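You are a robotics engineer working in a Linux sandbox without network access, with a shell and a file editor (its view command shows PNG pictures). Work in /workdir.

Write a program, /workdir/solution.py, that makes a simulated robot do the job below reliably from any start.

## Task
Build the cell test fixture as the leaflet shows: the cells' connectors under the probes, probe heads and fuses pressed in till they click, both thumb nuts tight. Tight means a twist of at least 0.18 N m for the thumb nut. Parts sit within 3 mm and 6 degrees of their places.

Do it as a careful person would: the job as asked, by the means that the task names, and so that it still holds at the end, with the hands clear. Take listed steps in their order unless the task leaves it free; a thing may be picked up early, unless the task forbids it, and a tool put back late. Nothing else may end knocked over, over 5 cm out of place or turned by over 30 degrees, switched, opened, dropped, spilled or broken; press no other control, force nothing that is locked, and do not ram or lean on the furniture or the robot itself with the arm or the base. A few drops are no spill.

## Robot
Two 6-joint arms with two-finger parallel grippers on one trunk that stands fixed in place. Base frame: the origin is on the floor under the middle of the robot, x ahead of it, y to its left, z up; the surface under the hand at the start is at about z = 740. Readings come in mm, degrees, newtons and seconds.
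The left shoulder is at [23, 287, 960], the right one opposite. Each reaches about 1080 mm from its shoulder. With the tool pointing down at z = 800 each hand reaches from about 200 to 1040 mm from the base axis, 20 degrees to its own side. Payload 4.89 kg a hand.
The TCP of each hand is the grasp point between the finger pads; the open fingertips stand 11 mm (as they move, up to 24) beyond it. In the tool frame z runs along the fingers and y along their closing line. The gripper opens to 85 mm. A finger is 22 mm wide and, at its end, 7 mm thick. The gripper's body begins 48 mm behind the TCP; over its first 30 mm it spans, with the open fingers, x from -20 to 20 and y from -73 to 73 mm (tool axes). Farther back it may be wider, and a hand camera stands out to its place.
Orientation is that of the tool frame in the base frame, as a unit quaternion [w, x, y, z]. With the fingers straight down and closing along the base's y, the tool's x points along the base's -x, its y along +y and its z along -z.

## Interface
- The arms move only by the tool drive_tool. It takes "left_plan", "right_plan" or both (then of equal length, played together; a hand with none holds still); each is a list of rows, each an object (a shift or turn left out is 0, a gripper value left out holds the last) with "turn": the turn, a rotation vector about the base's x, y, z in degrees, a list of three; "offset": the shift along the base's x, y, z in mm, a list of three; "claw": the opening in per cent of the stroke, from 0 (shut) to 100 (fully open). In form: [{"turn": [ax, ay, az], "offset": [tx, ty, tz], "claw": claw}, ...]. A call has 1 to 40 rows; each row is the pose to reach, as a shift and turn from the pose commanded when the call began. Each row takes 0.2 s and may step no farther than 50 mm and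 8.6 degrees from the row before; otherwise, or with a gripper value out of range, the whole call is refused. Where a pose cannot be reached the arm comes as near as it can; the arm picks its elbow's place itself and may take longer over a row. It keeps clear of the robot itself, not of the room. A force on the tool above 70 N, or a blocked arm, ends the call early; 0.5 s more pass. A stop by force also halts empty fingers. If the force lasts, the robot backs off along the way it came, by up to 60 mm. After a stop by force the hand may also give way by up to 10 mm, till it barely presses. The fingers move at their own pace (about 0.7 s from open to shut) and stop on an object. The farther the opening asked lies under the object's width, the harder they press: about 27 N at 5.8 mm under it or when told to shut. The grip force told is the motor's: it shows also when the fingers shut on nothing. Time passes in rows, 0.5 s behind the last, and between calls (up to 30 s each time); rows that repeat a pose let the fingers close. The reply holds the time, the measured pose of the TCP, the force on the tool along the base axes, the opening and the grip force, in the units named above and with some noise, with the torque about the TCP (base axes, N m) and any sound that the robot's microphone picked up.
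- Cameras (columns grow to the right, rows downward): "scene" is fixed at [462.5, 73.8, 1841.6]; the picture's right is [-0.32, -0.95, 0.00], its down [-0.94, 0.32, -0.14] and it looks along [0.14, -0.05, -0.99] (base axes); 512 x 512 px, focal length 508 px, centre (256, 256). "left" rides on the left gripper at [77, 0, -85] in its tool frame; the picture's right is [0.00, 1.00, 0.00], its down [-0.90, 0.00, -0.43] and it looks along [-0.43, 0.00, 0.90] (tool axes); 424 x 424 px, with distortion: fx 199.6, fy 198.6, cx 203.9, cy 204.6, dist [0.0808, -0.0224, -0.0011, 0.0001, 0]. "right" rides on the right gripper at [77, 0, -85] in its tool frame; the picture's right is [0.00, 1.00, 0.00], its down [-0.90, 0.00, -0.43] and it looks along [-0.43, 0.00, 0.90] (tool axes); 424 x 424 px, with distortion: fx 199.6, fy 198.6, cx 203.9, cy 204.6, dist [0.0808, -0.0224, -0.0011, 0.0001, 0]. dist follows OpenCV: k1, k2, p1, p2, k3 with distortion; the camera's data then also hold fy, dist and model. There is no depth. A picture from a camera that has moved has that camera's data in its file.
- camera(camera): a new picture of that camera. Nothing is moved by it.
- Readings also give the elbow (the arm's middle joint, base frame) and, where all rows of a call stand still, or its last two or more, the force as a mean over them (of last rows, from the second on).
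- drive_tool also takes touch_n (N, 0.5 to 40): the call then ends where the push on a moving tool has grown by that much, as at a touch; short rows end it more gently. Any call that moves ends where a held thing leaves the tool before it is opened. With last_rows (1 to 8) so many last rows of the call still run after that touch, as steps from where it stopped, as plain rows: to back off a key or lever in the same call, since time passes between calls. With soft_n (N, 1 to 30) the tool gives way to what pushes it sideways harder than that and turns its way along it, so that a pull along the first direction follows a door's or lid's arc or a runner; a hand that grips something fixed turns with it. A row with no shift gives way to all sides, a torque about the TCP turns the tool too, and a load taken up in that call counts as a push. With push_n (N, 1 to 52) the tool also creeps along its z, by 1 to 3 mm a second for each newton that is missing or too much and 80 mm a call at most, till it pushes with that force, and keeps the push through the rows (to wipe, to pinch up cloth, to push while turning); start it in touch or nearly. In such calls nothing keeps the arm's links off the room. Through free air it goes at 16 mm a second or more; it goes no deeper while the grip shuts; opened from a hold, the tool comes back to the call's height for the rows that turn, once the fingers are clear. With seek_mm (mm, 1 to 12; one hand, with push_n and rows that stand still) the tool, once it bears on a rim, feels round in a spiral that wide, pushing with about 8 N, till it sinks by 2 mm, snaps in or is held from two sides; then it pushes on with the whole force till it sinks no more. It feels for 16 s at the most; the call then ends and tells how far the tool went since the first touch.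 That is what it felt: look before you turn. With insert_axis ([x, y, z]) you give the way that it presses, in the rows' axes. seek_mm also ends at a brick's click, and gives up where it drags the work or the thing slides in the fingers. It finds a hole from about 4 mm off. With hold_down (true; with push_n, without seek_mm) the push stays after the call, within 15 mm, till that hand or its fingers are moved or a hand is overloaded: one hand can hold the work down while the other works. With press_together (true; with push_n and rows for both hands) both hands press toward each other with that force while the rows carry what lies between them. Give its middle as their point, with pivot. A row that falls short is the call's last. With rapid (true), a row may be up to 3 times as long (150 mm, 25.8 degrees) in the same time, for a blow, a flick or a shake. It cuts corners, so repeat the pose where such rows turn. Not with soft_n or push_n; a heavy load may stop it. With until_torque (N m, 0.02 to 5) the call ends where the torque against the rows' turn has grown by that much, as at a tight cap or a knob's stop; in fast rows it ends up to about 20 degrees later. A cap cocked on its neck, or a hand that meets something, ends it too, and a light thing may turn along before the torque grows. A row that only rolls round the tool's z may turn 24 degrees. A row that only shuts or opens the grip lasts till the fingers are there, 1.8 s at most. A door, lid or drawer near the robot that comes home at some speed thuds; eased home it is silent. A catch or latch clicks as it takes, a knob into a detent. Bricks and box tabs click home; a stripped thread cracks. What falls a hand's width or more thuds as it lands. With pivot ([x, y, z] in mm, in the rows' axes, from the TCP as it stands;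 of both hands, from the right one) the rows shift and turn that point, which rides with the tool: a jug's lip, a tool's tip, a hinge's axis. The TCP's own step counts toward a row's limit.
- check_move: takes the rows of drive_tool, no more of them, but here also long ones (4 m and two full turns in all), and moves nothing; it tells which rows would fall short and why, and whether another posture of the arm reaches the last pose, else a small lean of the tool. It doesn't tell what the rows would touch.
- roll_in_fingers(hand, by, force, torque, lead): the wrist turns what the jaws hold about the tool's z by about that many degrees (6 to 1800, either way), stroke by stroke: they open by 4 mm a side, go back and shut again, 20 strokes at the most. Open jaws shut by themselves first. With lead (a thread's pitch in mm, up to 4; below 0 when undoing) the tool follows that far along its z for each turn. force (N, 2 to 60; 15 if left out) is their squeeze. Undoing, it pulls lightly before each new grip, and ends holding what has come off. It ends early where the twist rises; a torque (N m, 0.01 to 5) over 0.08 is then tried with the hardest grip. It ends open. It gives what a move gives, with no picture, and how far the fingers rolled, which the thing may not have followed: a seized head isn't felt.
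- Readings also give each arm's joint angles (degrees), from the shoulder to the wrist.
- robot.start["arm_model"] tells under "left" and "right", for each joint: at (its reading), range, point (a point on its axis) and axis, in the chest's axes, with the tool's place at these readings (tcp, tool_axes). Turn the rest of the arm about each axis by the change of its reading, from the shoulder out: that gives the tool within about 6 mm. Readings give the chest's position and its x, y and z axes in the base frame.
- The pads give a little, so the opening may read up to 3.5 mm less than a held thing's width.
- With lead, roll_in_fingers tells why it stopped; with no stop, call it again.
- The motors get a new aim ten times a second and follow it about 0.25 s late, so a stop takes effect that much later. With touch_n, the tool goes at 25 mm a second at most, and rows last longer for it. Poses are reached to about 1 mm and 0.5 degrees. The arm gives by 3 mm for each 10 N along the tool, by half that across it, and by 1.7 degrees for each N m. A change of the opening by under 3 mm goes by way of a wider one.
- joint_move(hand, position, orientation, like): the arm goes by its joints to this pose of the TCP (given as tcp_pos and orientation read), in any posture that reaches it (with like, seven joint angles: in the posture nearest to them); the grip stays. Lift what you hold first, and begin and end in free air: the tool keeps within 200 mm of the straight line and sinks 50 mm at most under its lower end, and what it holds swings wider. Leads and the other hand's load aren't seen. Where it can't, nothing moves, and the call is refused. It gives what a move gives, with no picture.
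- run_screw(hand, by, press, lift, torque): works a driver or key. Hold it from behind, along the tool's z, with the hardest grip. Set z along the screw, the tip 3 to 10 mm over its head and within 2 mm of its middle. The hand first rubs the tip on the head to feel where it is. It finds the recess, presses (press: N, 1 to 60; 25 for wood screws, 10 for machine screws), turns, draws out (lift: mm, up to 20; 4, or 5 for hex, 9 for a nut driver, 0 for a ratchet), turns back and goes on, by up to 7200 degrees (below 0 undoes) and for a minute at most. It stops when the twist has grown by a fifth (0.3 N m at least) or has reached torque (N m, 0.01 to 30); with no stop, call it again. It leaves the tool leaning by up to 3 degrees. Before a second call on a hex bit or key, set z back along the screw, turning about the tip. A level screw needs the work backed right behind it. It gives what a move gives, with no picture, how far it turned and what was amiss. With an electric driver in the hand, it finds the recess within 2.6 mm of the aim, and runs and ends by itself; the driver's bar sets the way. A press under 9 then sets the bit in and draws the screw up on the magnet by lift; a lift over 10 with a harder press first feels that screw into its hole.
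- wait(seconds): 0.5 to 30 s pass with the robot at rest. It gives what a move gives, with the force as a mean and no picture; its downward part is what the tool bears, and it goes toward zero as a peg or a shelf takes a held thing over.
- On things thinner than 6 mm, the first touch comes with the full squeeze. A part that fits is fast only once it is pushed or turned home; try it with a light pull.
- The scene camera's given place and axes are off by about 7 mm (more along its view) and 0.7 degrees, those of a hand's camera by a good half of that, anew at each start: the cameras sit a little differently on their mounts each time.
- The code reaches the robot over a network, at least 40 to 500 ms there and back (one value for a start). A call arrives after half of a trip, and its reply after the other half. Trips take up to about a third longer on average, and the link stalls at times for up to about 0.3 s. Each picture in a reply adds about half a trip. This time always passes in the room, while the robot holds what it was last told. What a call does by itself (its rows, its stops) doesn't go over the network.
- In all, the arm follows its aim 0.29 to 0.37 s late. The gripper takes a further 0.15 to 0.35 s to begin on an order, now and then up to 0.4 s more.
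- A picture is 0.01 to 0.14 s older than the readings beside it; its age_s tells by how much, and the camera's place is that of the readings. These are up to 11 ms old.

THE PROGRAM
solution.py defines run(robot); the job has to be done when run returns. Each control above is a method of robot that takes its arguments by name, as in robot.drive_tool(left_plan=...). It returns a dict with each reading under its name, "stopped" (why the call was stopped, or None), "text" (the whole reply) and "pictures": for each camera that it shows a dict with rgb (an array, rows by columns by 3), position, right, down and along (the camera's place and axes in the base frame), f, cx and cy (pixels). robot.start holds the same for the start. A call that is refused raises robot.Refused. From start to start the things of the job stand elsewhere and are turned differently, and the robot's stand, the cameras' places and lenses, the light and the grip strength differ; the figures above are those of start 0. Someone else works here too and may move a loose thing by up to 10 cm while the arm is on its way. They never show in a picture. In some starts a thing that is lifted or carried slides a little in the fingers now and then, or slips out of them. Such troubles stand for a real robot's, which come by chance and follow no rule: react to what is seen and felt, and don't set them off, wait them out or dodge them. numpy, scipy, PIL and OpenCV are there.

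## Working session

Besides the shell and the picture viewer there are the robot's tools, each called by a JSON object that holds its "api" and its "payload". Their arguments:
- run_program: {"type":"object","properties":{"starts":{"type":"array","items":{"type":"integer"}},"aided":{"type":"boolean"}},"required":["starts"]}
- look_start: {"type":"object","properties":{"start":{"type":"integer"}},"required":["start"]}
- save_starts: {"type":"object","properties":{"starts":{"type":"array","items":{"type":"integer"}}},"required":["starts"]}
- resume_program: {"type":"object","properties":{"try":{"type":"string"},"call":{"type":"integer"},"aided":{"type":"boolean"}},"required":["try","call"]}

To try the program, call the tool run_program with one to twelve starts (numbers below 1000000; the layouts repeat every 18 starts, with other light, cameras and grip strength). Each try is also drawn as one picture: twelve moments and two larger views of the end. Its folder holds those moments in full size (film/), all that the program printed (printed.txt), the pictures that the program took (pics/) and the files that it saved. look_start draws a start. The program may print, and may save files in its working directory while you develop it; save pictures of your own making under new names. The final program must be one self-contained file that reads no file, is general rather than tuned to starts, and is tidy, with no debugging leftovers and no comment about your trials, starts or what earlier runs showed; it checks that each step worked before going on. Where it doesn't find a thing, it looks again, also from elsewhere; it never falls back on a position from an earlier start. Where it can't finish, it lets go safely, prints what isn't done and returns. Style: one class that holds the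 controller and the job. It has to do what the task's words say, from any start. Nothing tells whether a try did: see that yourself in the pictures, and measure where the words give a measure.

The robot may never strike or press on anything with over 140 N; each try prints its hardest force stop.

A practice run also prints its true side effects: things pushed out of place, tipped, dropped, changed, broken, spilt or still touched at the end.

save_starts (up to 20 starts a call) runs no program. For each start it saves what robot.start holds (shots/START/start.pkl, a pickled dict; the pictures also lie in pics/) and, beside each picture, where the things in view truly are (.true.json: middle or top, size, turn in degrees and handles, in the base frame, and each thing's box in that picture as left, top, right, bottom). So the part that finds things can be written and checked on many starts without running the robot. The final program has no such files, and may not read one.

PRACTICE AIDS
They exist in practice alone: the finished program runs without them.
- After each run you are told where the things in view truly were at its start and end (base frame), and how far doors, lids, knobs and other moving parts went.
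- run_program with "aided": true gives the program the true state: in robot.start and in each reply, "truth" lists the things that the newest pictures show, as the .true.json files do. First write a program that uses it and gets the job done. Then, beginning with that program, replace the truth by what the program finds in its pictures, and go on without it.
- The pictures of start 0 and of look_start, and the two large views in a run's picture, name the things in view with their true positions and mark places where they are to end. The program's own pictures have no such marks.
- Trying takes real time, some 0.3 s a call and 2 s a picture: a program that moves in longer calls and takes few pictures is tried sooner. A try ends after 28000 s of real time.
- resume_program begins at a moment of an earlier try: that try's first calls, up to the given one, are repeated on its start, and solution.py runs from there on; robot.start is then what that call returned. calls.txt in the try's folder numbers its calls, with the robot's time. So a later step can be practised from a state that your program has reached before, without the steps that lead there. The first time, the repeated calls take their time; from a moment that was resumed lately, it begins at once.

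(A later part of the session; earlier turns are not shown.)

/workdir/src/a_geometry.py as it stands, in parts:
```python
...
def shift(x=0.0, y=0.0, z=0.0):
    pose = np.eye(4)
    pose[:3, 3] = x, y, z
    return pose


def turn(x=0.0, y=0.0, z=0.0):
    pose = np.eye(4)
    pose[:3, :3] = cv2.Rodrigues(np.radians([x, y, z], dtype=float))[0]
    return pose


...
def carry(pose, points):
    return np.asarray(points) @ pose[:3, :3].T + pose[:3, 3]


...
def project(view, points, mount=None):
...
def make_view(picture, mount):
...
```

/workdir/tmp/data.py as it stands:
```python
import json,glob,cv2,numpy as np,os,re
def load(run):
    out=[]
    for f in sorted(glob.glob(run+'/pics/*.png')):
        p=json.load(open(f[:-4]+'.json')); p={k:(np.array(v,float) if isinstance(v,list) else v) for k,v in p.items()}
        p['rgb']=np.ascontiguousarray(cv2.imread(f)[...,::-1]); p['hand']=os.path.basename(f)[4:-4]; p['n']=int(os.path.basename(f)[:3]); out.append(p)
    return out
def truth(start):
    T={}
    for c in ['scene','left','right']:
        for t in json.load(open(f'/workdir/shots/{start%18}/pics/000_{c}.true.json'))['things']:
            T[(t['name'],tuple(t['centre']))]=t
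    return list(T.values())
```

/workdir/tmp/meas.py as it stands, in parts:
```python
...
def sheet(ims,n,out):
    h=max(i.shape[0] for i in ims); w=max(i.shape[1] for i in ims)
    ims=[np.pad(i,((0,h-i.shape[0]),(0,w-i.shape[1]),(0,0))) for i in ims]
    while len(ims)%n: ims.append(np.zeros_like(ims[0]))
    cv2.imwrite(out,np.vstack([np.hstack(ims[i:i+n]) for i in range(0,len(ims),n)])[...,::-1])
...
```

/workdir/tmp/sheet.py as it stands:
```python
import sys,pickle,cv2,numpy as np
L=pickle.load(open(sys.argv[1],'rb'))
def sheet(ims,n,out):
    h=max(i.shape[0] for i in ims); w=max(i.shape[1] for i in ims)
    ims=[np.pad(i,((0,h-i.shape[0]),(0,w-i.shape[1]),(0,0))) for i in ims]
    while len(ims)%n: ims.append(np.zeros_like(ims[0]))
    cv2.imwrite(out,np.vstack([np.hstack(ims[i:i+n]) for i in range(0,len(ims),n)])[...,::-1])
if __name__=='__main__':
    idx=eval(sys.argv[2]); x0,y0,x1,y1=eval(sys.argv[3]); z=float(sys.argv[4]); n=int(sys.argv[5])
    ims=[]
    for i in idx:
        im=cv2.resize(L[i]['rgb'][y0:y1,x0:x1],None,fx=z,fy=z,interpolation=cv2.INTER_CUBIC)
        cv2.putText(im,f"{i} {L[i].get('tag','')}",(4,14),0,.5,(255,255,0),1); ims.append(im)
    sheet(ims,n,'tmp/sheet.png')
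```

View /workdir/start0/pics/000_scene.png

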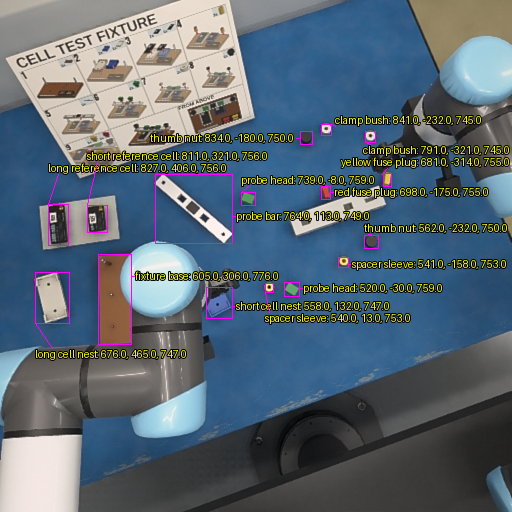

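View /workdir/tmp/leaf0.png

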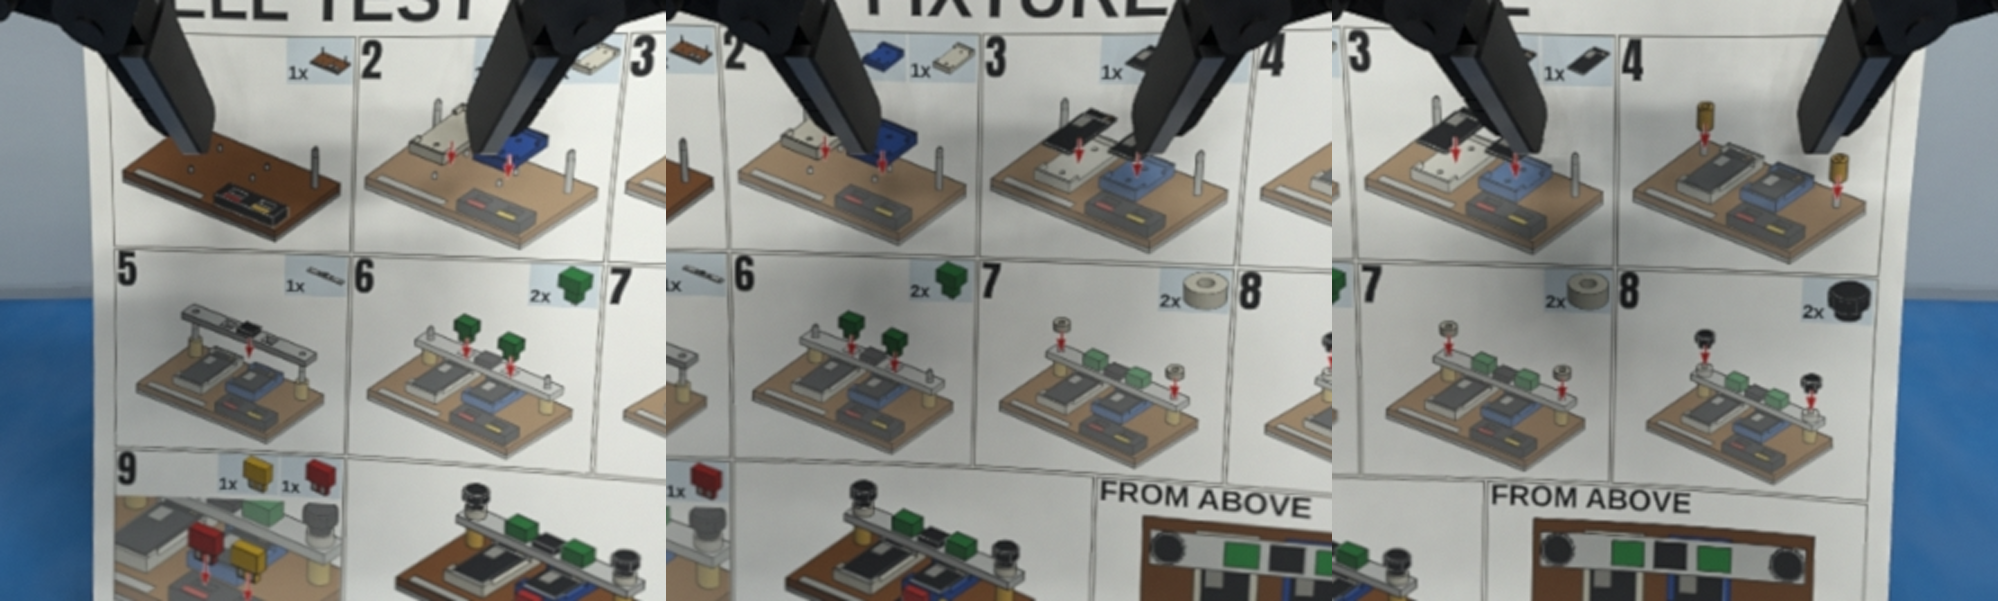

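```bash
cd /workdir && python3 tmp/sheet.py runs/004_start4/log.pkl "[3,10,16,22,25,26,28,30,32,34]" "(0,0,424,424)" 0.9 5 && cp tmp/sheet.png tmp/a.png && python3 -c "
import pickle
for r in ('005','006','007'):
    try:
        L=pickle.load(open(f'runs/{r}_start4/log.pkl','rb')); print(r,[(i,p['tag'],p['hand']) for i,p in enumerate(L)])
    except Exception as e: print(r,e)
"
```

```text
005 [(0, 'head', 'right'), (1, 'head grip', 'right'), (2, 'head', 'left'), (3, 'head held', 'right'), (4, 'head', 'left'), (5, 'head held', 'right'), (6, 'yfuse', 'right'), (7, 'yfuse grip', 'right'), (8, 'yfuse', 'left'), (9, 'yfuse held', 'right'), (10, 'yfuse', 'left'), (11, 'yfuse held', 'right'), (12, 'nut', 'right'), (13, 'nut grip', 'right'), (14, 'nut', 'left'), (15, 'nut held', 'right'), (16, 'nut', 'left'), (17, 'nut held', 'right'), (18, 'sleeve', 'right'), (19, 'sleeve grip', 'right'), (20, 'sleeve', 'left'), (21, 'sleeve held', 'right'), (22, 'sleeve', 'left'), (23, 'sleeve held', 'right'), (24, 'post', 'left'), (25, 'post', 'left')]
006 [Errno 2] No such file or directory: 'runs/006_start4/log.pkl'
007 [(0, 'head', 'left'), (1, 'head held', 'right'), (2, 'head', 'left'), (3, 'head held', 'right'), (4, 'yfuse', 'left'), (5, 'yfuse held', 'right'), (6, 'yfuse', 'left'), (7, 'yfuse held', 'right'), (8, 'nut', 'left'), (9, 'nut held', 'right'), (10, 'nut', 'left'), (11, 'nut held', 'right'), (12, 'sleeve', 'left'), (13, 'sleeve held', 'right'), (14, 'sleeve', 'left'), (15, 'sleeve held', 'right'), (16, 'post', 'left'), (17, 'post', 'left')]
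```

View /workdir/tmp/a.png

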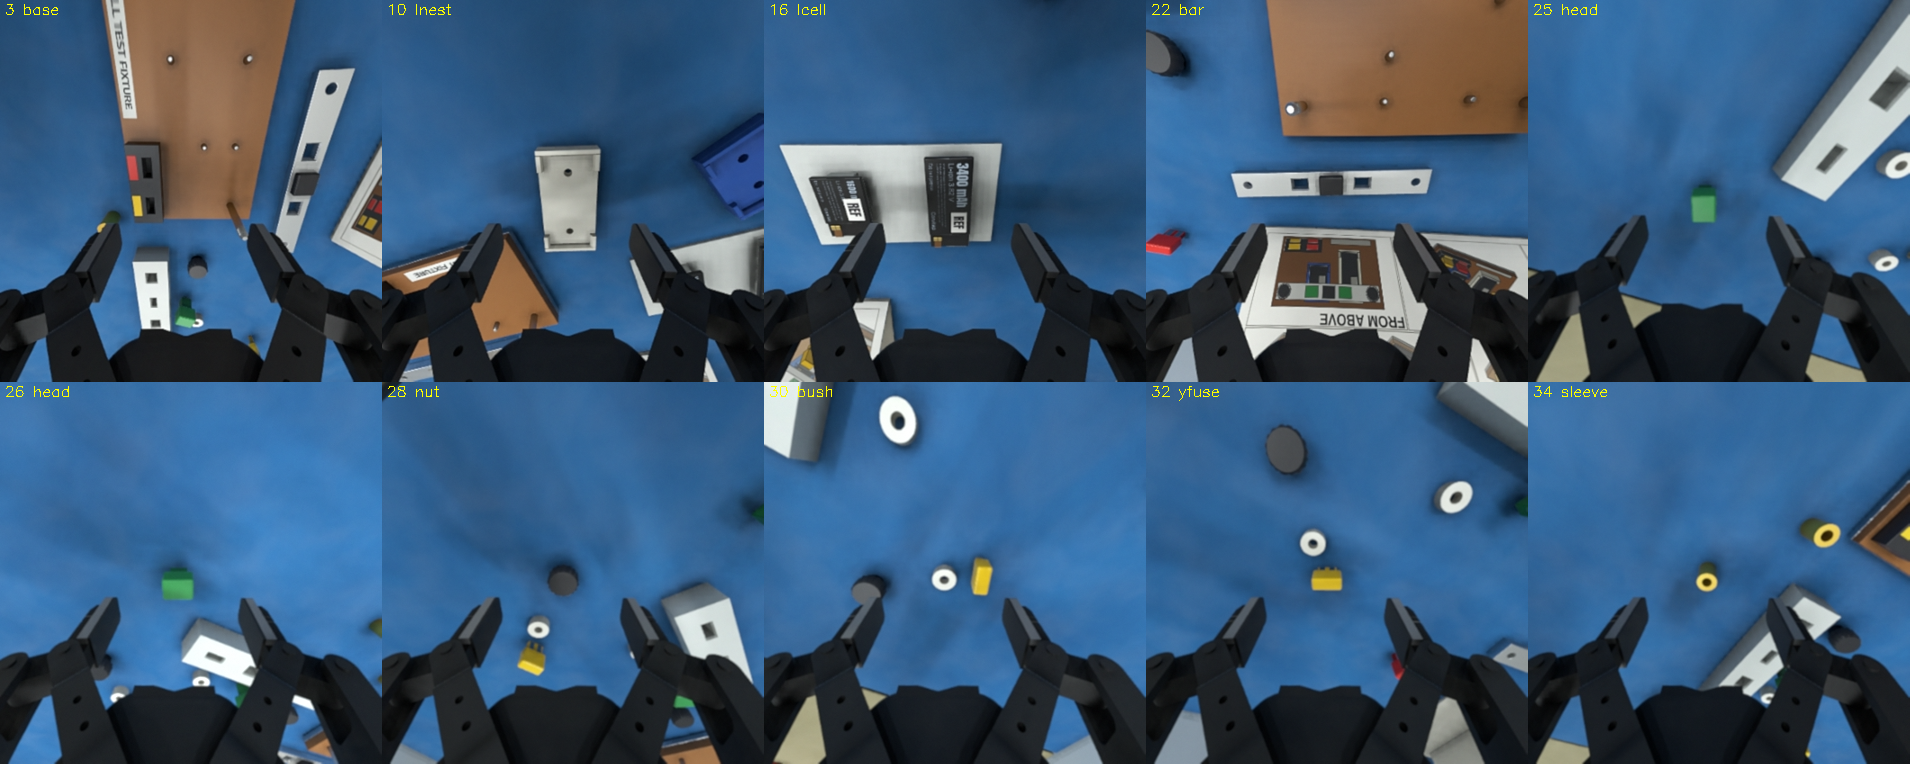

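```bash
cd /workdir && python3 tmp/sheet.py runs/007_start4/log.pkl "[0,2,4,6,8,12,16,17]" "(130,110,280,300)" 3 4 && cp tmp/sheet.png tmp/a.png && python3 tmp/sheet.py runs/007_start4/log.pkl "[1,5,9,13]" "(110,200,300,380)" 2.5 4 && cp tmp/sheet.png tmp/b.png
```

```text
(no output)
```

View /workdir/tmp/a.png

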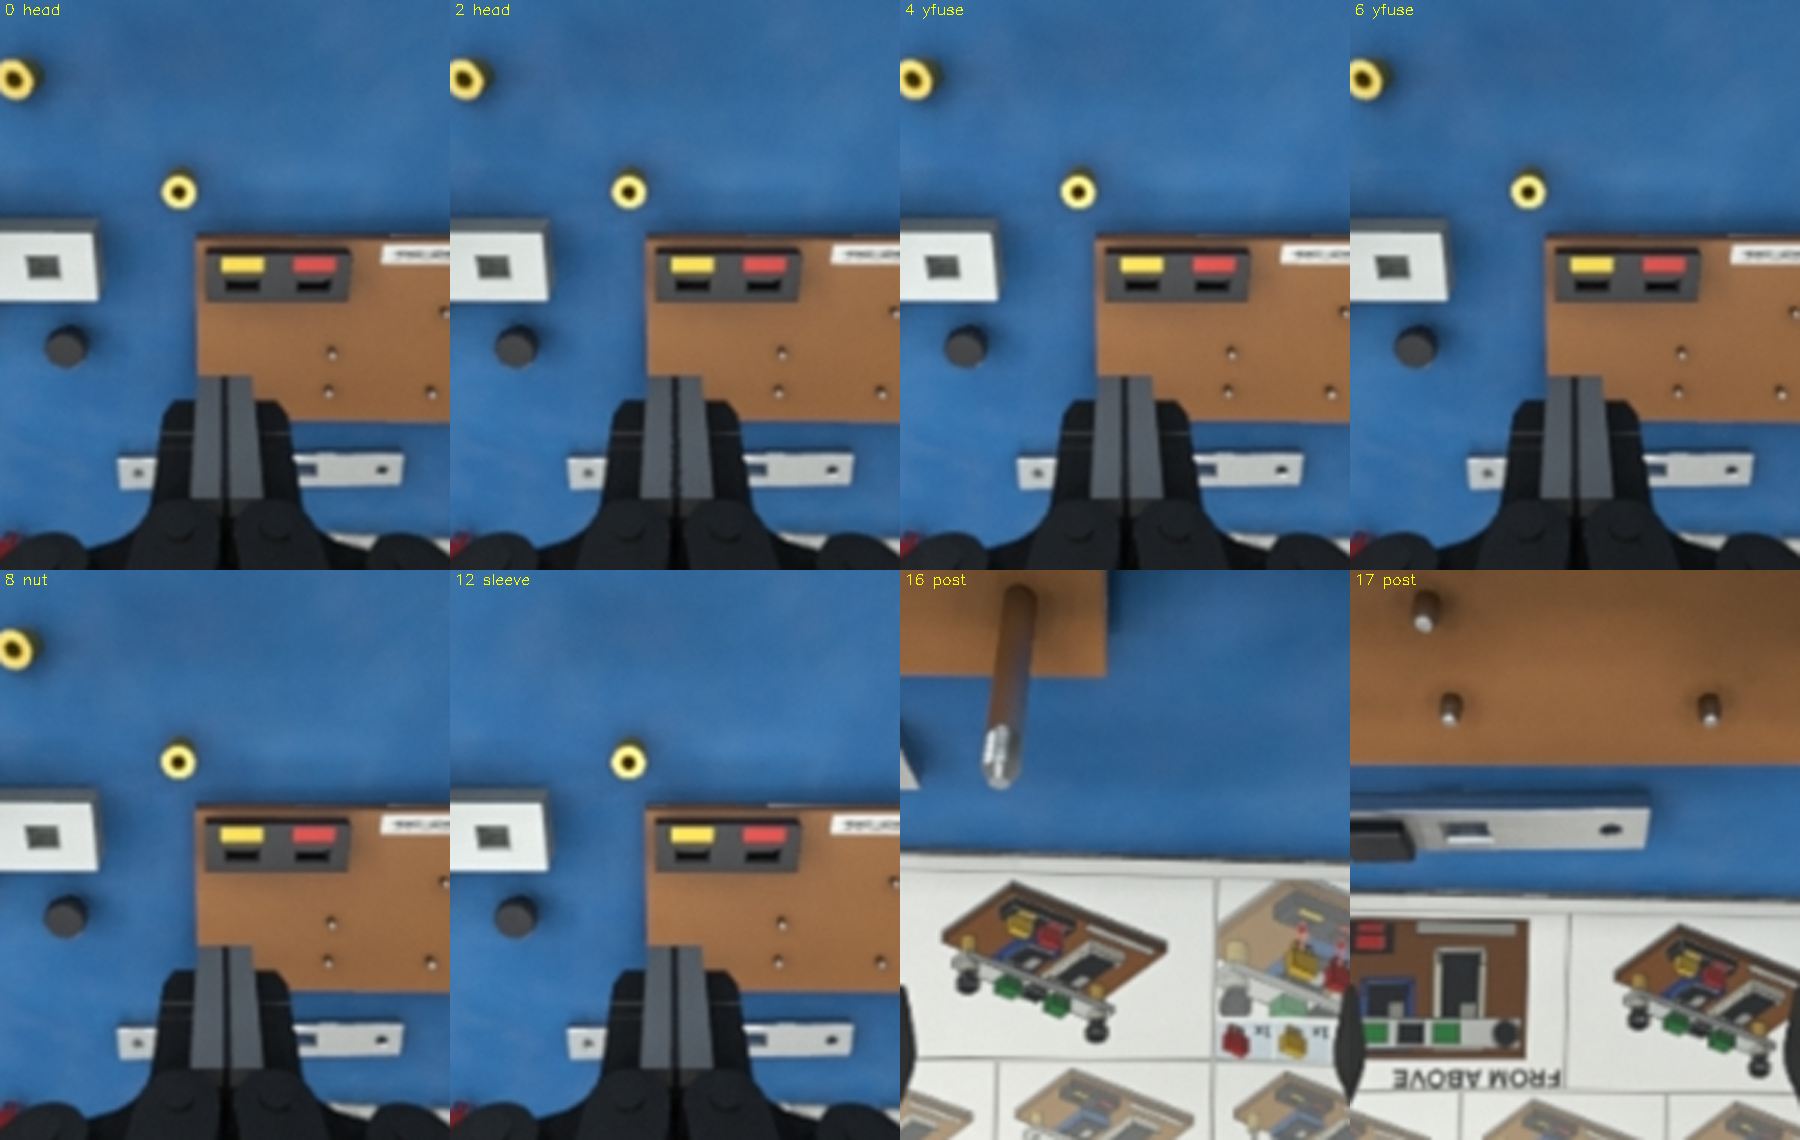

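View /workdir/tmp/b.png

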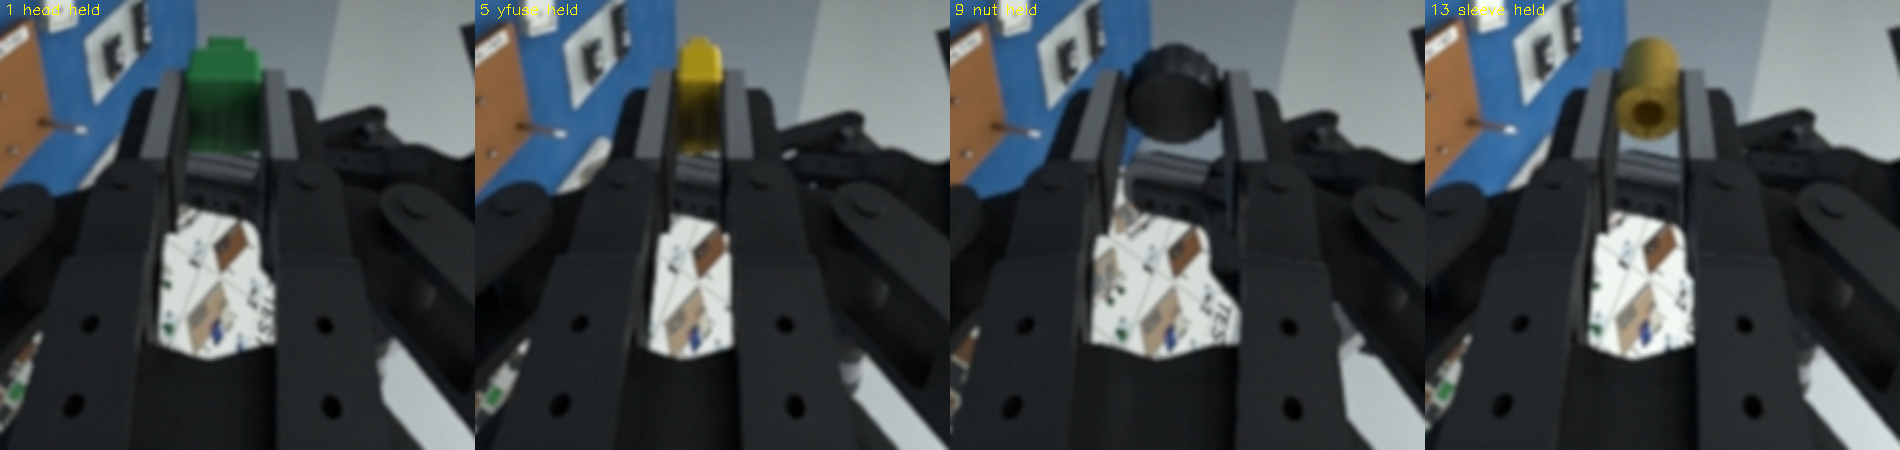

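```bash
cd /workdir && python3 tmp/sheet.py runs/007_start4/log.pkl "[0,2,4,6,8,10,12,14]" "(130,0,280,120)" 3 4 && cp tmp/sheet.png tmp/a.png; cat runs/007_start4/solution.py | tail -40
```

```text
        r=s.r.camera(camera=h); p=dict(r['pictures'][h]); p['tag']=tag; p['hand']=h; p['read']={k:v for k,v in s.last.items() if k not in('pictures','text','truth')}
        s.log.append(p); return p
    def save(s): pickle.dump(s.log,open('log.pkl','wb'))
def run(robot):
    x=X(robot)
    h='right'
    def go(h,p,R,claw=None,**k):
        x.move(h,p,R,claw,**k); x.move(h,p,R,claw,**k)
    def still(h,n,claw=None,**k):
        p0=x.pose(h)[0]; t=x.last['clock']
        x.last=robot.drive_tool(**{h+'_plan':[dict(offset=[0,0,0],**({} if claw is None else dict(claw=claw)))]*n},**k)
        print('still',n,k,(x.pose(h)[0]-p0).round(1),x.last[h+'_force'],x.last['stopped'],round(x.last['clock']-t,1),x.last[h+'_width'])
    go('left',[587,45,1010],DOWN,0)
    for i in range(3):
        x.move(h,[470,-300,790],DOWN,30)
        still(h,3,push_n=3); still(h,3,push_n=3); still(h,8,push_n=3); still(h,4,push_n=15)
    print(x.last['text'])
    x.move(h,[470,-300,850],DOWN,100)
    for tag,c,yaw,w,top,g in (('head',(582,-288),-63,20,778,10),('yfuse',(819,-251),-65,12,770,10),('nut',(742,-317),0,28,761,8),('sleeve',(544,-61),0,18,766,10)):
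        R=Rz(yaw)@DOWN
        x.move(h,[c[0],c[1],860],R,(w+20)/.85)
        go(h,[c[0],c[1],top-g+24],R)
        still(h,5,0)
        x.move(h,[c[0],c[1],900],R)
        x.move(h,[500,-120,1020],Rx(75)@DOWN)
        for a in (0,90):
            go(h,[500,-30,1030],Rx(75)@Rz(a)@DOWN); x.pic('left',tag); x.pic(h,tag+' held')
        x.move(h,[500,-120,1020],Rx(75)@DOWN)
        x.move(h,[c[0],c[1],900],R)
        go(h,[c[0],c[1],top-g+24+6],R)
        still(h,6,push_n=1.5)
        still(h,4,(w+20)/.85)
        x.move(h,[c[0],c[1],860],R)
    x.move(h,[500,-400,950],DOWN)
    x.move('left',[600,200,950],DOWN,100)
    go('left',[765,255,860],Ry(-35)@DOWN); x.pic('left','post')
    go('left',[740,150,850],Ry(-35)@DOWN); x.pic('left','post')
    x.move('left',[600,200,930],DOWN)
    print([t for t in robot.camera(camera='scene')['truth'] if t['tilt'] or 'leaf' in t['name'] or 'holder' in t['name'] or 'rest' in t['name']])
    x.save()
```

View /workdir/tmp/a.png

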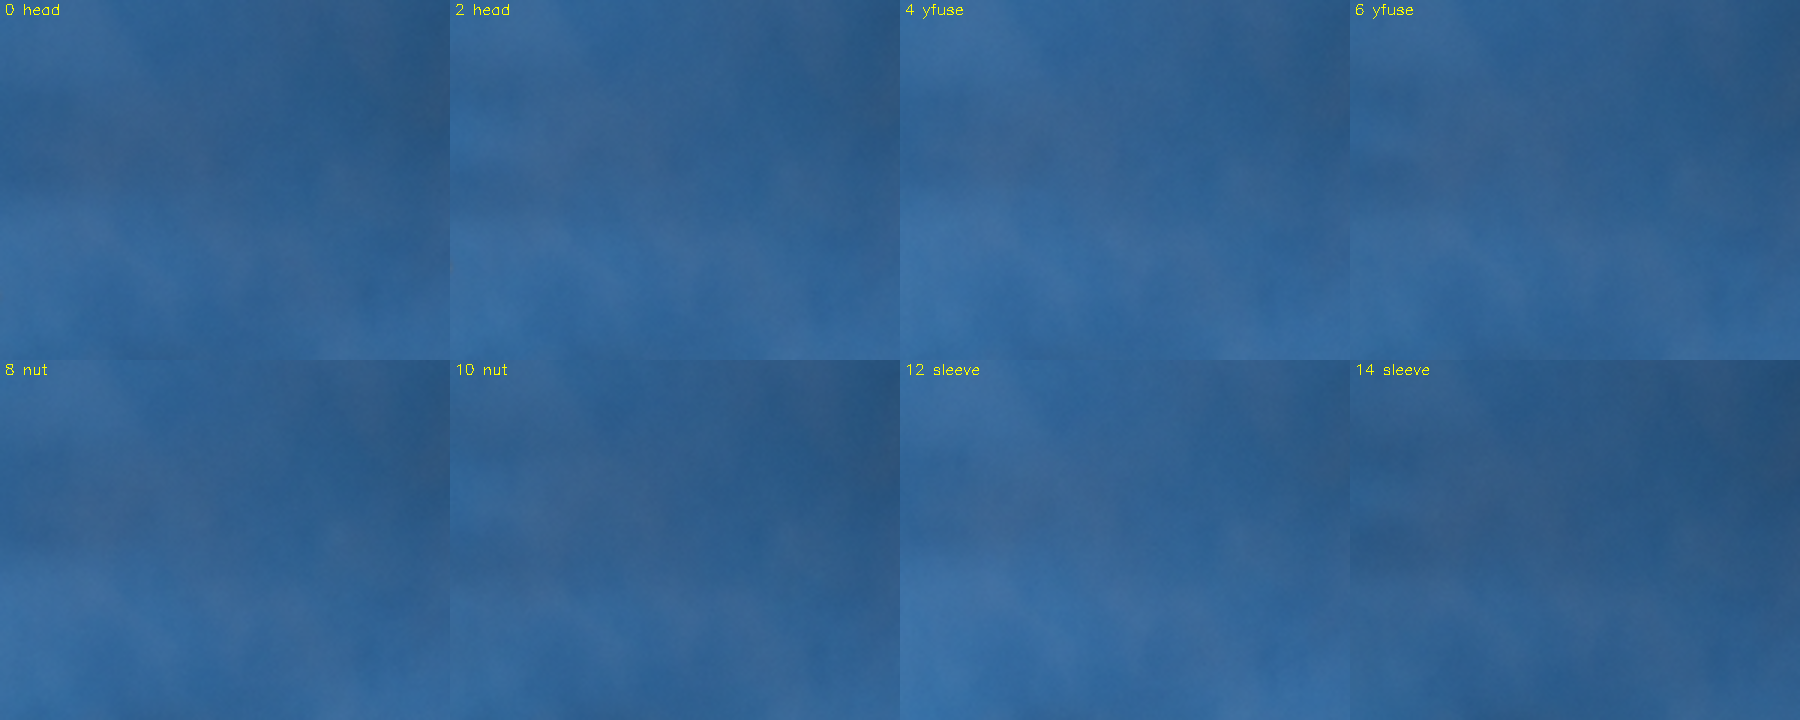

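```bash
cd /workdir && python3 tmp/sheet.py runs/007_start4/log.pkl "[0,2,4,6,8,12]" "(0,100,110,260)" 2.8 6 && cp tmp/sheet.png tmp/a.png
```

```text
(no output)
```

View /workdir/tmp/a.png

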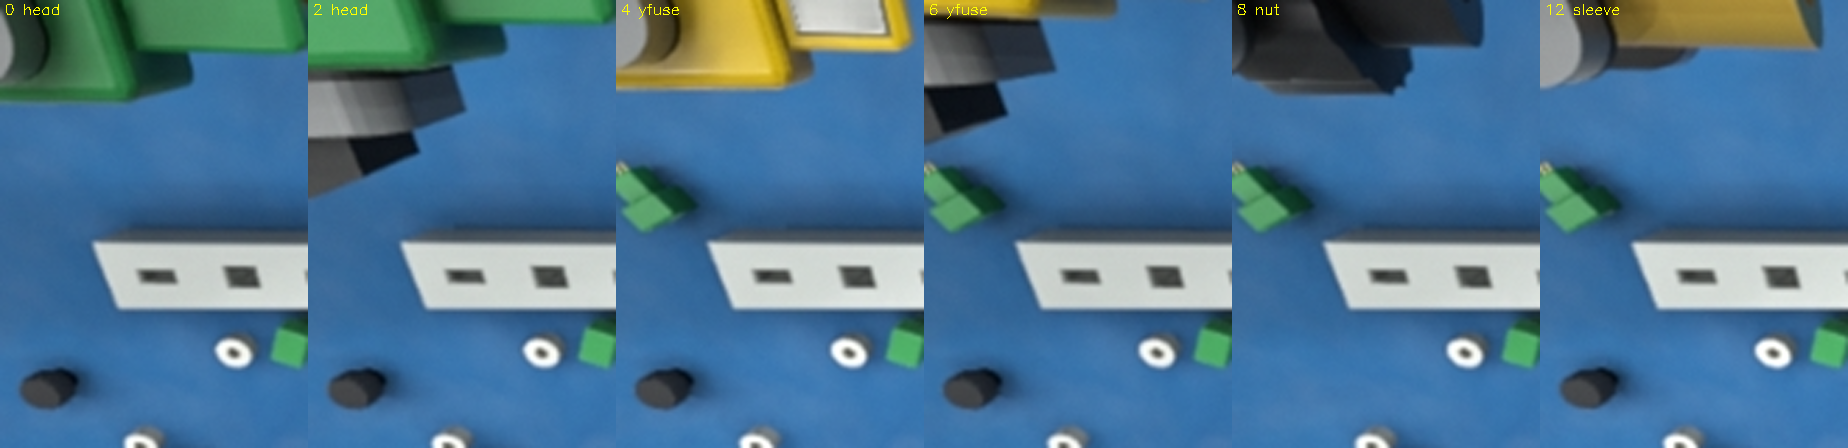

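```bash
cd /workdir && python3 tmp/sheet.py runs/007_start4/log.pkl "[0,2,4,6,8,12]" "(0,0,150,170)" 2.1 6 && cp tmp/sheet.png tmp/a.png
```

```text
(no output)
```

View /workdir/tmp/a.png

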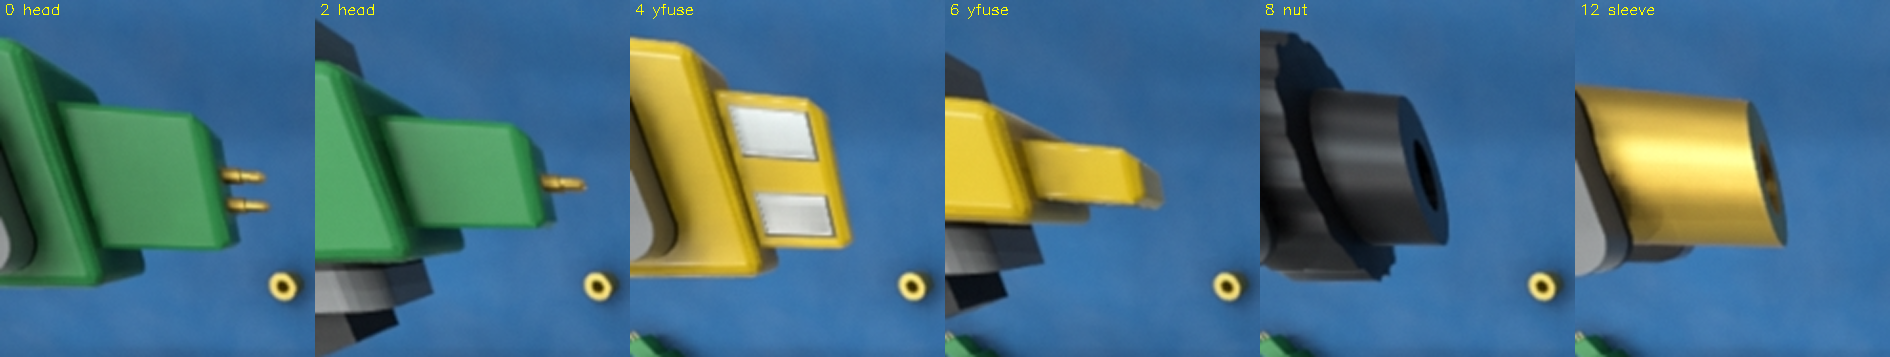

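```bash
cd /workdir && head -c 5500 runs/006_start4/printed.txt; echo; python3 -c "
import pickle
s=pickle.load(open('shots/0/start.pkl','rb'))
print(s['arm_model']['left']); print([k for k in s]); print(s['arm_model']['right']['joints'][:2] if 'joints' in s['arm_model']['right'] else '')
for i in range(0,18,3):
    s=pickle.load(open(f'shots/{i}/start.pkl','rb')); print(s['chest position'],s['chest axes'])
"
```

```text
 d [   0.    0. -180.] got [ 1.00e-01  9.00e-01 -1.81e+02] meas-cmd [ 0.1  0.9 -1. ] [0.0, 0.0, 1.0, 0.0] 1.8 None
zero d [0. 0. 0.] got [0.1 0.  0. ] meas-cmd [ 0.2  0.9 -1. ] [0.0, 0.0, 1.0, 0.0] 3.1 None
zero d [0. 0. 0.] got [0. 0. 0.] meas-cmd [ 0.2  0.9 -1. ] [0.0, 0.0, 1.0, 0.0] 4.4 None
x.3 d [0.3 0.  0. ] got [ 0.8  0.4 -0.1] meas-cmd [ 0.7  1.3 -1.1] [0.0, 0.0, 1.0, 0.0] 5.7 None
x.3 d [0.3 0.  0. ] got [ 0.6 -1.   0. ] meas-cmd [ 1.   0.3 -1.1] [0.0, 0.0, 1.0, 0.0] 7.0 None
x.3 d [0.3 0.  0. ] got [0. 0. 0.] meas-cmd [ 0.7  0.3 -1.1] [0.0, 0.0, 1.0, 0.0] 8.3 None
x.3 d [0.3 0.  0. ] got [0.  0.1 0. ] meas-cmd [ 0.4  0.4 -1.1] [0.0, 0.0, 1.0, 0.0] 9.6 None
x.3 d [0.3 0.  0. ] got [ 0.3 -0.9  0.1] meas-cmd [ 0.4 -0.5 -1. ] [0.0, 0.0, 1.0, 0.0] 10.9 None
x.3 d [0.3 0.  0. ] got [0. 0. 0.] meas-cmd [ 0.1 -0.5 -1. ] [0.0, 0.0, 1.0, 0.0] 12.2 None
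x.3 d [0.3 0.  0. ] got [0.1 0.1 1. ] meas-cmd [-0.1 -0.4  0. ] [0.0, 0.0, 1.0, 0.0] 13.5 None
x.3 d [0.3 0.  0. ] got [ 1.3 -0.5 -0.2] meas-cmd [ 0.9 -0.9 -0.2] [0.0, 0.0, 1.0, 0.0] 14.8 None
x-.3 d [-0.3  0.   0. ] got [-1.4  0.5  0. ] meas-cmd [-0.2 -0.4 -0.2] [0.0, 0.0, 1.0, 0.0] 16.1 None
x-.3 d [-0.3  0.   0. ] got [0.2 0.1 1.3] meas-cmd [ 0.3 -0.3  1.1] [0.0, 0.0, 1.0, 0.0] 17.5 None
x-.3 d [-0.3  0.   0. ] got [-1.6  0.2 -0.3] meas-cmd [-1.  -0.1  0.8] [0.0, 0.0, 1.0, 0.0] 18.8 None
x-.3 d [-0.3  0.   0. ] got [0. 0. 0.] meas-cmd [-0.7 -0.1  0.8] [0.0, 0.0, 1.0, 0.0] 20.1 None
x-.3 d [-0.3  0.   0. ] got [0. 0. 0.] meas-cmd [-0.4 -0.1  0.8] [0.0, 0.0, 1.0, 0.0] 21.3 None
x-.3 d [-0.3  0.   0. ] got [0. 0. 0.] meas-cmd [-0.1 -0.1  0.8] [0.0, 0.0, 1.0, 0.0] 22.6 None
y1 d [0. 1. 0.] got [ 0.5  1.4 -0.2] meas-cmd [0.4 0.3 0.6] [0.0, 0.0, 1.0, 0.0] 24.0 None
y1 d [0. 1. 0.] got [-0.5  1.  -0.9] meas-cmd [-0.1  0.3 -0.3] [0.0, 0.0, 1.0, 0.0] 25.3 None
y1 d [0. 1. 0.] got [0.5 1.1 0.1] meas-cmd [ 0.4  0.4 -0.2] [0.0, 0.0, 1.0, 0.0] 26.6 None
y1 d [0. 1. 0.] got [-0.6  1.1 -0.1] meas-cmd [-0.2  0.5 -0.3] [0.0, 0.0, 1.0, 0.0] 27.9 None
z3 d [ 0.  0. -3.] got [ 0.  -0.1 -2.9] meas-cmd [-0.2  0.4 -0.2] [0.0, 0.0, 1.0, 0.0] 29.2 None
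z3 d [ 0.  0. -3.] got [-0.6  0.9 -3.1] meas-cmd [-0.8  1.3 -0.3] [0.0, 0.0, 1.0, 0.0] 30.6 None
z3 d [ 0.  0. -3.] got [ 0.3 -0.1 -3.1] meas-cmd [-0.5  1.2 -0.4] [0.0, 0.0, 1.0, 0.0] 31.9 None
z3 d [ 0.  0. -3.] got [ 0.4 -0.8 -2. ] meas-cmd [-0.1  0.4  0.6] [0.0, 0.0, 1.0, 0.0] 33.2 None
up d [ 0.  0. 20.] got [-0.5 -1.5 20.1] meas-cmd [-0.6 -1.1  0.7] [0.0, 0.0, 1.0, 0.0] 34.5 None
down d [  0.   0. -20.] got [  1.2   0.5 -19. ] meas-cmd [ 0.6 -0.6  1.7] [0.0, 0.0, 1.0, 0.0] 35.8 None
up d [ 0.  0. 20.] got [-2.5  0.  18.3] meas-cmd [-1.9 -0.6  0. ] [0.0, 0.0, 1.0, 0.0] 37.1 None
down d [  0.   0. -20.] got [  0.3  -0.5 -19.2] meas-cmd [-1.6 -1.1  0.8] [0.0, 0.0, 1.0, 0.0] 38.4 None
up d [ 0.  0. 20.] got [ 1.2  0.6 20. ] meas-cmd [-0.4 -0.5  0.8] [0.0, 0.0, 1.0, 0.0] 39.7 None
down d [  0.   0. -20.] got [ -0.3   1.8 -20.4] meas-cmd [-0.7  1.3  0.4] [0.0, 0.0, 1.0, 0.0] 41.0 None
up d [ 0.  0. 20.] got [-1.7 -0.9 20.3] meas-cmd [-2.4  0.4  0.7] [0.0, 0.0, 1.0, 0.0] 42.3 None
slow down d [  0.   0. -20.] got [  1.4  -0.6 -20.5] meas-cmd [-1.  -0.2  0.2] [0.0, 0.0, 1.0, 0.0] 45.4 None
up d [ 0.  0. 20.] got [ 0.4 -0.9 19.3] meas-cmd [-0.6 -1.1 -0.5] [0.0, 0.0, 1.0, 0.0] 46.7 None
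slow down d [  0.   0. -20.] got [ -0.2   0.8 -19.1] meas-cmd [-0.8 -0.3  0.4] [0.0, 0.0, 1.0, 0.0] 49.8 None
up d [ 0.  0. 20.] got [ 1.6 -0.1 20.2] meas-cmd [ 0.8 -0.4  0.6] [0.0, 0.0, 1.0, 0.0] 51.2 None
touch down d [  0.   0. -20.] got [ -1.9   0.4 -20. ] meas-cmd [-1.1  0.   0.6] [0.0, 0.0, 1.0, 0.0] 54.3 None
up d [ 0.  0. 20.] got [ 0.8  0.4 19.7] meas-cmd [-0.3  0.4  0.3] [0.0, 0.0, 1.0, 0.0] 55.5 None
touch down d [  0.   0. -20.] got [  1.   -0.2 -20.3] meas-cmd [0.7 0.2 0. ] [0.0, 0.0, 1.0, 0.0] 58.6 None
away d [   0. -100.    0.] got [   0.  -102.4    0.3] meas-cmd [ 0.7 -2.2  0.3] [0.0, 0.0, 1.0, 0.0] 60.4 None
back d [  0. 100.   0.] got [ -0.6 100.1   1.5] meas-cmd [ 0.1 -2.1  1.8] [0.0, 0.0, 1.0, -0.001] 62.1 None
away d [   0. -100.    0.] got [  -0.6 -100.1   -2.7] meas-cmd [-0.5 -2.2 -0.9] [0.0, 0.0, 1.0, 0.0] 63.8 None
back d [  0. 100.   0.] got [ -1.6 103.5   1. ] meas-cmd [-2.1  1.3  0.1] [0.0, 0.0, 1.0, -0.001] 65.5 None
clock: 65.5
left_tcp_pos: [651.4, 242.5, 869.1]
left_orientation: [0.0, 0.0, 1.0, -0.001]
left_force: [-0.2, 0.0, -0.1]
left_wrist_torque: [0.02, 0.02, 0.02]
left_width: 85.1
left_grasp_force: 0.1
left_joint angles: [4.1, 25.9, 0.0, 100.2, 126.1, 89.9, 4.1]
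left_elbow: [245.2, 401.8, 1343.9]
right_tcp_pos: [651.8, -337.5, 1048.6]
right_orientation: [0.0, 0.0, 1.0, 0.0]
right_force: [0.5, 0.0, 0.4]
right_wrist_torque: [-0.02, 0.0, 0.01]
right_width: 85.3
right_grasp_force: 0.1
right_joint angles: [-5.0, 13.5, 0.0, 88.7, 102.2, 90.0, -5.0]
right_elbow: [158.8, -422.2, 1374.0]
left joints allow a turn about the tool's z of: [180.0, -170.0]
chest position: [-0.1, -0.1, 959.8]
chest axes: [[1.0, 0.0001, 0.0], [-0.0001, 1.0, 0.0], [0.0, 0.0, 1.0]]
{'stopped': None, 'clock': 65.5, 'left_tcp_pos': [651.4, 242.5, 869.1], 'left_orientation': [0.0, 0.0, 1.0, -0.001], 'left_force': [-0.2, 0.0, -0.1], 'left_wrist_torque': [0.02, 0.02, 0.02], 'left_width': 85.1, 'left_grasp_force': 0.1, 'left_joint angles': [4.1, 25.9, 0.0, 100.2, 126.1, 89.9, 4.1], 'left_elbow': [245.2, 401.8, 1343.9], 'right_tcp_pos': [651.8, -337.5, 1048.6], 'right_orientation': [0.0, 0.0, 1.0, 0.0], 'right_force': [0.5, 0.0, 0.4], 'right_wrist_to
{'at': [15.75, 7.2, 0.0, 93.84, 101.06, 89.99, 15.74], 'range': [[-170.0, 170.0], [-95.0, 112.0], [0.0, 0.0], [2.0, 164.0], [-66.0, 273.0], [-170.0, 170.0], [-175.0, 175.0]], 'point': [[60.0, 420.0, 0.0], [22.6, 287.2, 0.0], [22.6, 287.2, 0.0], [109.4, 398.8, 421.6], [479.7, 294.4, 346.5], [445.2, 172.2, 346.5], [541.5, 145.0, 246.6]], 'axis': [[0.0, 0.0, -1.0], [0.2714, 0.9625, 0.0], [0.0, 0.0, 0.0], [0.2714, 0.9625, 0.0], [-0.2714, -0.9625, 0.0], [0.9625, -0.2714, 0.0003], [-0.0002, 0.0003, 1.0]], 'slides': [False, False, False, False, False, False, False], 'tcp': [541.5, 144.9, 104.5], 'tool_axes': [[-1.0, 0.0, -0.0002], [0.0, 1.0, -0.0003], [0.0002, -0.0003, -1.0]]}
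['stopped', 'text', 'clock', 'left_tcp_pos', 'left_orientation', 'left_force', 'left_wrist_torque', 'left_width', 'left_grasp_force', 'left_joint angles', 'left_elbow', 'right_tcp_pos', 'right_orientation', 'right_force', 'right_wrist_torque', 'right_width', 'right_grasp_force', 'right_joint angles', 'right_elbow', 'chest position', 'chest axes', 'pictures', 'arm_model']

[0.2, -0.1, 960.1] [[1.0, -0.0002, 0.0], [0.0002, 1.0, 0.0], [0.0, 0.0, 1.0]]
[0.1, 0.0, 959.8] [[1.0, -0.0002, 0.0], [0.0002, 1.0, 0.0], [0.0, 0.0, 1.0]]
[-0.2, 0.1, 960.0] [[1.0, -0.0002, 0.0], [0.0002, 1.0, 0.0], [0.0, 0.0, 1.0]]
[-0.0, -0.0, 960.1] [[1.0, -0.0002, 0.0], [0.0002, 1.0, 0.0], [0.0, 0.0, 1.0]]
[0.0, 0.0, 960.0] [[1.0, -0.0002, 0.0], [0.0002, 1.0, 0.0], [0.0, 0.0, 1.0]]
[-0.0, -0.1, 959.8] [[1.0, 0.0, 0.0], [0.0, 1.0, 0.0], [0.0, 0.0, 1.0]]
```

```bash
cd /workdir && cat > tmp/col.py <<'E'
from meas import *
M=pickle.load(open('tmp/mounts.pkl','rb'))
spots={'fixture base':[(0,0,16)],'long cell nest':[(0,0,7)],'short cell nest':[(0,0,7)],'probe bar':[(62,0,8)],'thumb nut':[(0,0,21)],'probe head':[(0,0,38)],'red fuse plug':[(0,0,30)],'yellow fuse plug':[(0,0,30)],'long reference cell':[(-20,-5,5)],'parts holder':[(0,0,26)]}
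import collections
for s in range(18,27):
    P=load(f'runs/008_start{s}')
    for hand in ('left','right'):
        out=collections.defaultdict(list)
        for p in P:
            if p['hand']!=hand or p['n']==0: continue
            v=make_view(p,M.get(s,np.zeros(6)) if hand=='left' else np.zeros(6)); im=v.rgb
            tb=im[(im[...,2]>1.4*im[...,0])&(im[...,1]>1.2*im[...,0])&(im[...,2]>50)]; out['T'].append(np.median(tb,0))
            for t in truth(s):
                for q in spots.get(t['name'],[]):
                    u=project(v,carry(shift(*t['centre'][:2],t['foot_top_z'][0])@turn(z=t['yaw']),q)).round().astype(int)
                    if (u>5).all() and u[0]<419 and u[1]<235: out[''.join(w[0] for w in t['name'].split())].append(im[u[1],u[0]])
        print(s,hand[0],' '.join(k+':'+','.join(str(int(a)) for a in np.median(out[k],0)) for k in ['T','fb','lcn','scn','pb','ph','tn','rfp','yfp','lrc'] if k in out))
E
python3 tmp/col.py
```

```text
18 l T:49,95,142 fb:144,103,70 lcn:207,207,195 scn:91,128,212 pb:179,181,177 ph:97,178,115 lrc:53,55,57
18 r T:57,110,166 scn:62,109,204 pb:149,152,155 ph:87,168,109 tn:69,70,73 rfp:222,94,93 yfp:177,153,58
19 l T:53,101,151 fb:157,113,77 scn:58,101,185 pb:209,209,208 ph:80,173,100 lrc:50,53,56
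19 r T:61,120,177 fb:171,121,75 pb:206,214,214 ph:80,183,107 tn:89,93,95 yfp:253,228,58
20 l T:50,100,155 fb:148,107,74 lcn:232,239,236 pb:231,240,247 ph:79,186,113 tn:77,82,88 rfp:227,80,79 yfp:241,217,72 lrc:56,62,67
20 r T:49,97,147 pb:169,173,176 ph:64,148,89 tn:67,68,72 rfp:188,60,60 yfp:214,186,55
21 l T:48,91,136 fb:140,97,65 lcn:235,231,219 scn:67,103,181 pb:220,218,217 ph:82,159,99 rfp:205,74,82 lrc:60,60,63
21 r T:50,105,165 fb:140,103,66 pb:162,178,189 ph:82,174,117 tn:77,86,93 rfp:193,66,67 yfp:233,217,77
22 l T:46,93,137 fb:132,93,58 lcn:229,232,220 scn:59,101,184 pb:186,191,189 tn:77,80,82 rfp:187,57,53 lrc:50,53,56
22 r T:52,111,172 fb:157,118,76 pb:195,212,222 ph:82,173,117 tn:87,94,103 rfp:200,66,63 yfp:219,202,57
23 l T:46,90,135 fb:139,99,67 lcn:182,184,174 scn:55,97,174 pb:188,192,190 ph:75,167,99 tn:76,77,80 rfp:215,70,65 lrc:42,45,47
23 r T:55,110,166 ph:68,162,103 tn:69,72,76 rfp:137,94,129 yfp:244,219,94
24 l T:48,96,142 fb:134,100,70 lcn:223,226,219 scn:59,98,176 pb:216,220,218 ph:76,157,96 tn:100,101,103 yfp:236,220,93 lrc:63,66,69
24 r T:58,110,156 fb:172,118,71 scn:63,111,199 pb:202,202,193 ph:68,158,87 tn:82,82,81 rfp:216,68,60 yfp:255,225,81
25 l T:57,110,172 fb:173,133,100 lcn:244,251,249 scn:70,116,216 pb:254,254,255 tn:93,97,104 rfp:243,84,80 lrc:98,103,110
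25 r T:48,98,149 fb:133,96,62 pb:220,229,230 ph:60,146,87 tn:52,55,59 rfp:197,57,53 yfp:217,207,138
26 l T:52,104,153 fb:153,108,74 lcn:238,243,232 scn:74,117,200 pb:226,234,231 yfp:255,234,72 lrc:63,66,69
26 r T:56,109,158 fb:155,115,81 lcn:248,250,236 scn:62,110,201 pb:161,165,161 ph:81,170,103 tn:81,83,83 rfp:212,67,60 yfp:228,196,56
```

```bash
cd /workdir && cat > tmp/tones.py <<'E'
from meas import *
TABLE=np.array([52.,103,155])
SW={"table":(52,103,155),"violet":(62,106,196),"brown":(150,108,73),"green":(77,168,102),"red":(208,68,66),"yellow":(230,200,75),"grey":(150,150,150)}
def chroma(c):
    l=np.log(c/ (c.mean(-1,keepdims=True)+1e-3)+0.1); return l-l.mean(-1,keepdims=True)
def tones(rgb):
    rgb=cv2.GaussianBlur(rgb,(0,0),0.6)
    r,g,b=np.moveaxis(rgb,-1,0); blue=(b>1.25*g)&(g>1.4*r)&(b>60)
    c=rgb*TABLE/np.median(rgb[blue],0)+4
    d=((chroma(c)[...,None,:]-chroma(np.array(list(SW.values()))+4.))**2).sum(-1)
    w=np.exp(-(d-d.min(-1,keepdims=True))/0.008); w/=w.sum(-1,keepdims=True)
    light=np.clip((c.mean(-1)-105)/30,0,1)
    return np.dstack([w[...,:-1],w[...,-1]*light,w[...,-1]*(1-light)])
PAL=np.array([(0,60,120),(160,0,255),(150,90,30),(0,255,0),(255,0,0),(255,255,0),(255,255,255),(0,0,0)])
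if __name__=='__main__':
    ims=[]
    for s,n in ((18,4),(19,7),(21,3),(25,2),(22,12),(23,13),(24,14),(26,3)):
        P=[p for p in load(f'runs/008_start{s}') if p['n']>3]; p=P[min(n,len(P)-1)-2]
        ims+=[p['rgb'],(tones(p['rgb'].astype(np.float32))@PAL).astype(np.uint8)]
    sheet(ims,4,'tmp/a.png')
E
python3 tmp/tones.py
```

```text
(no output)
```

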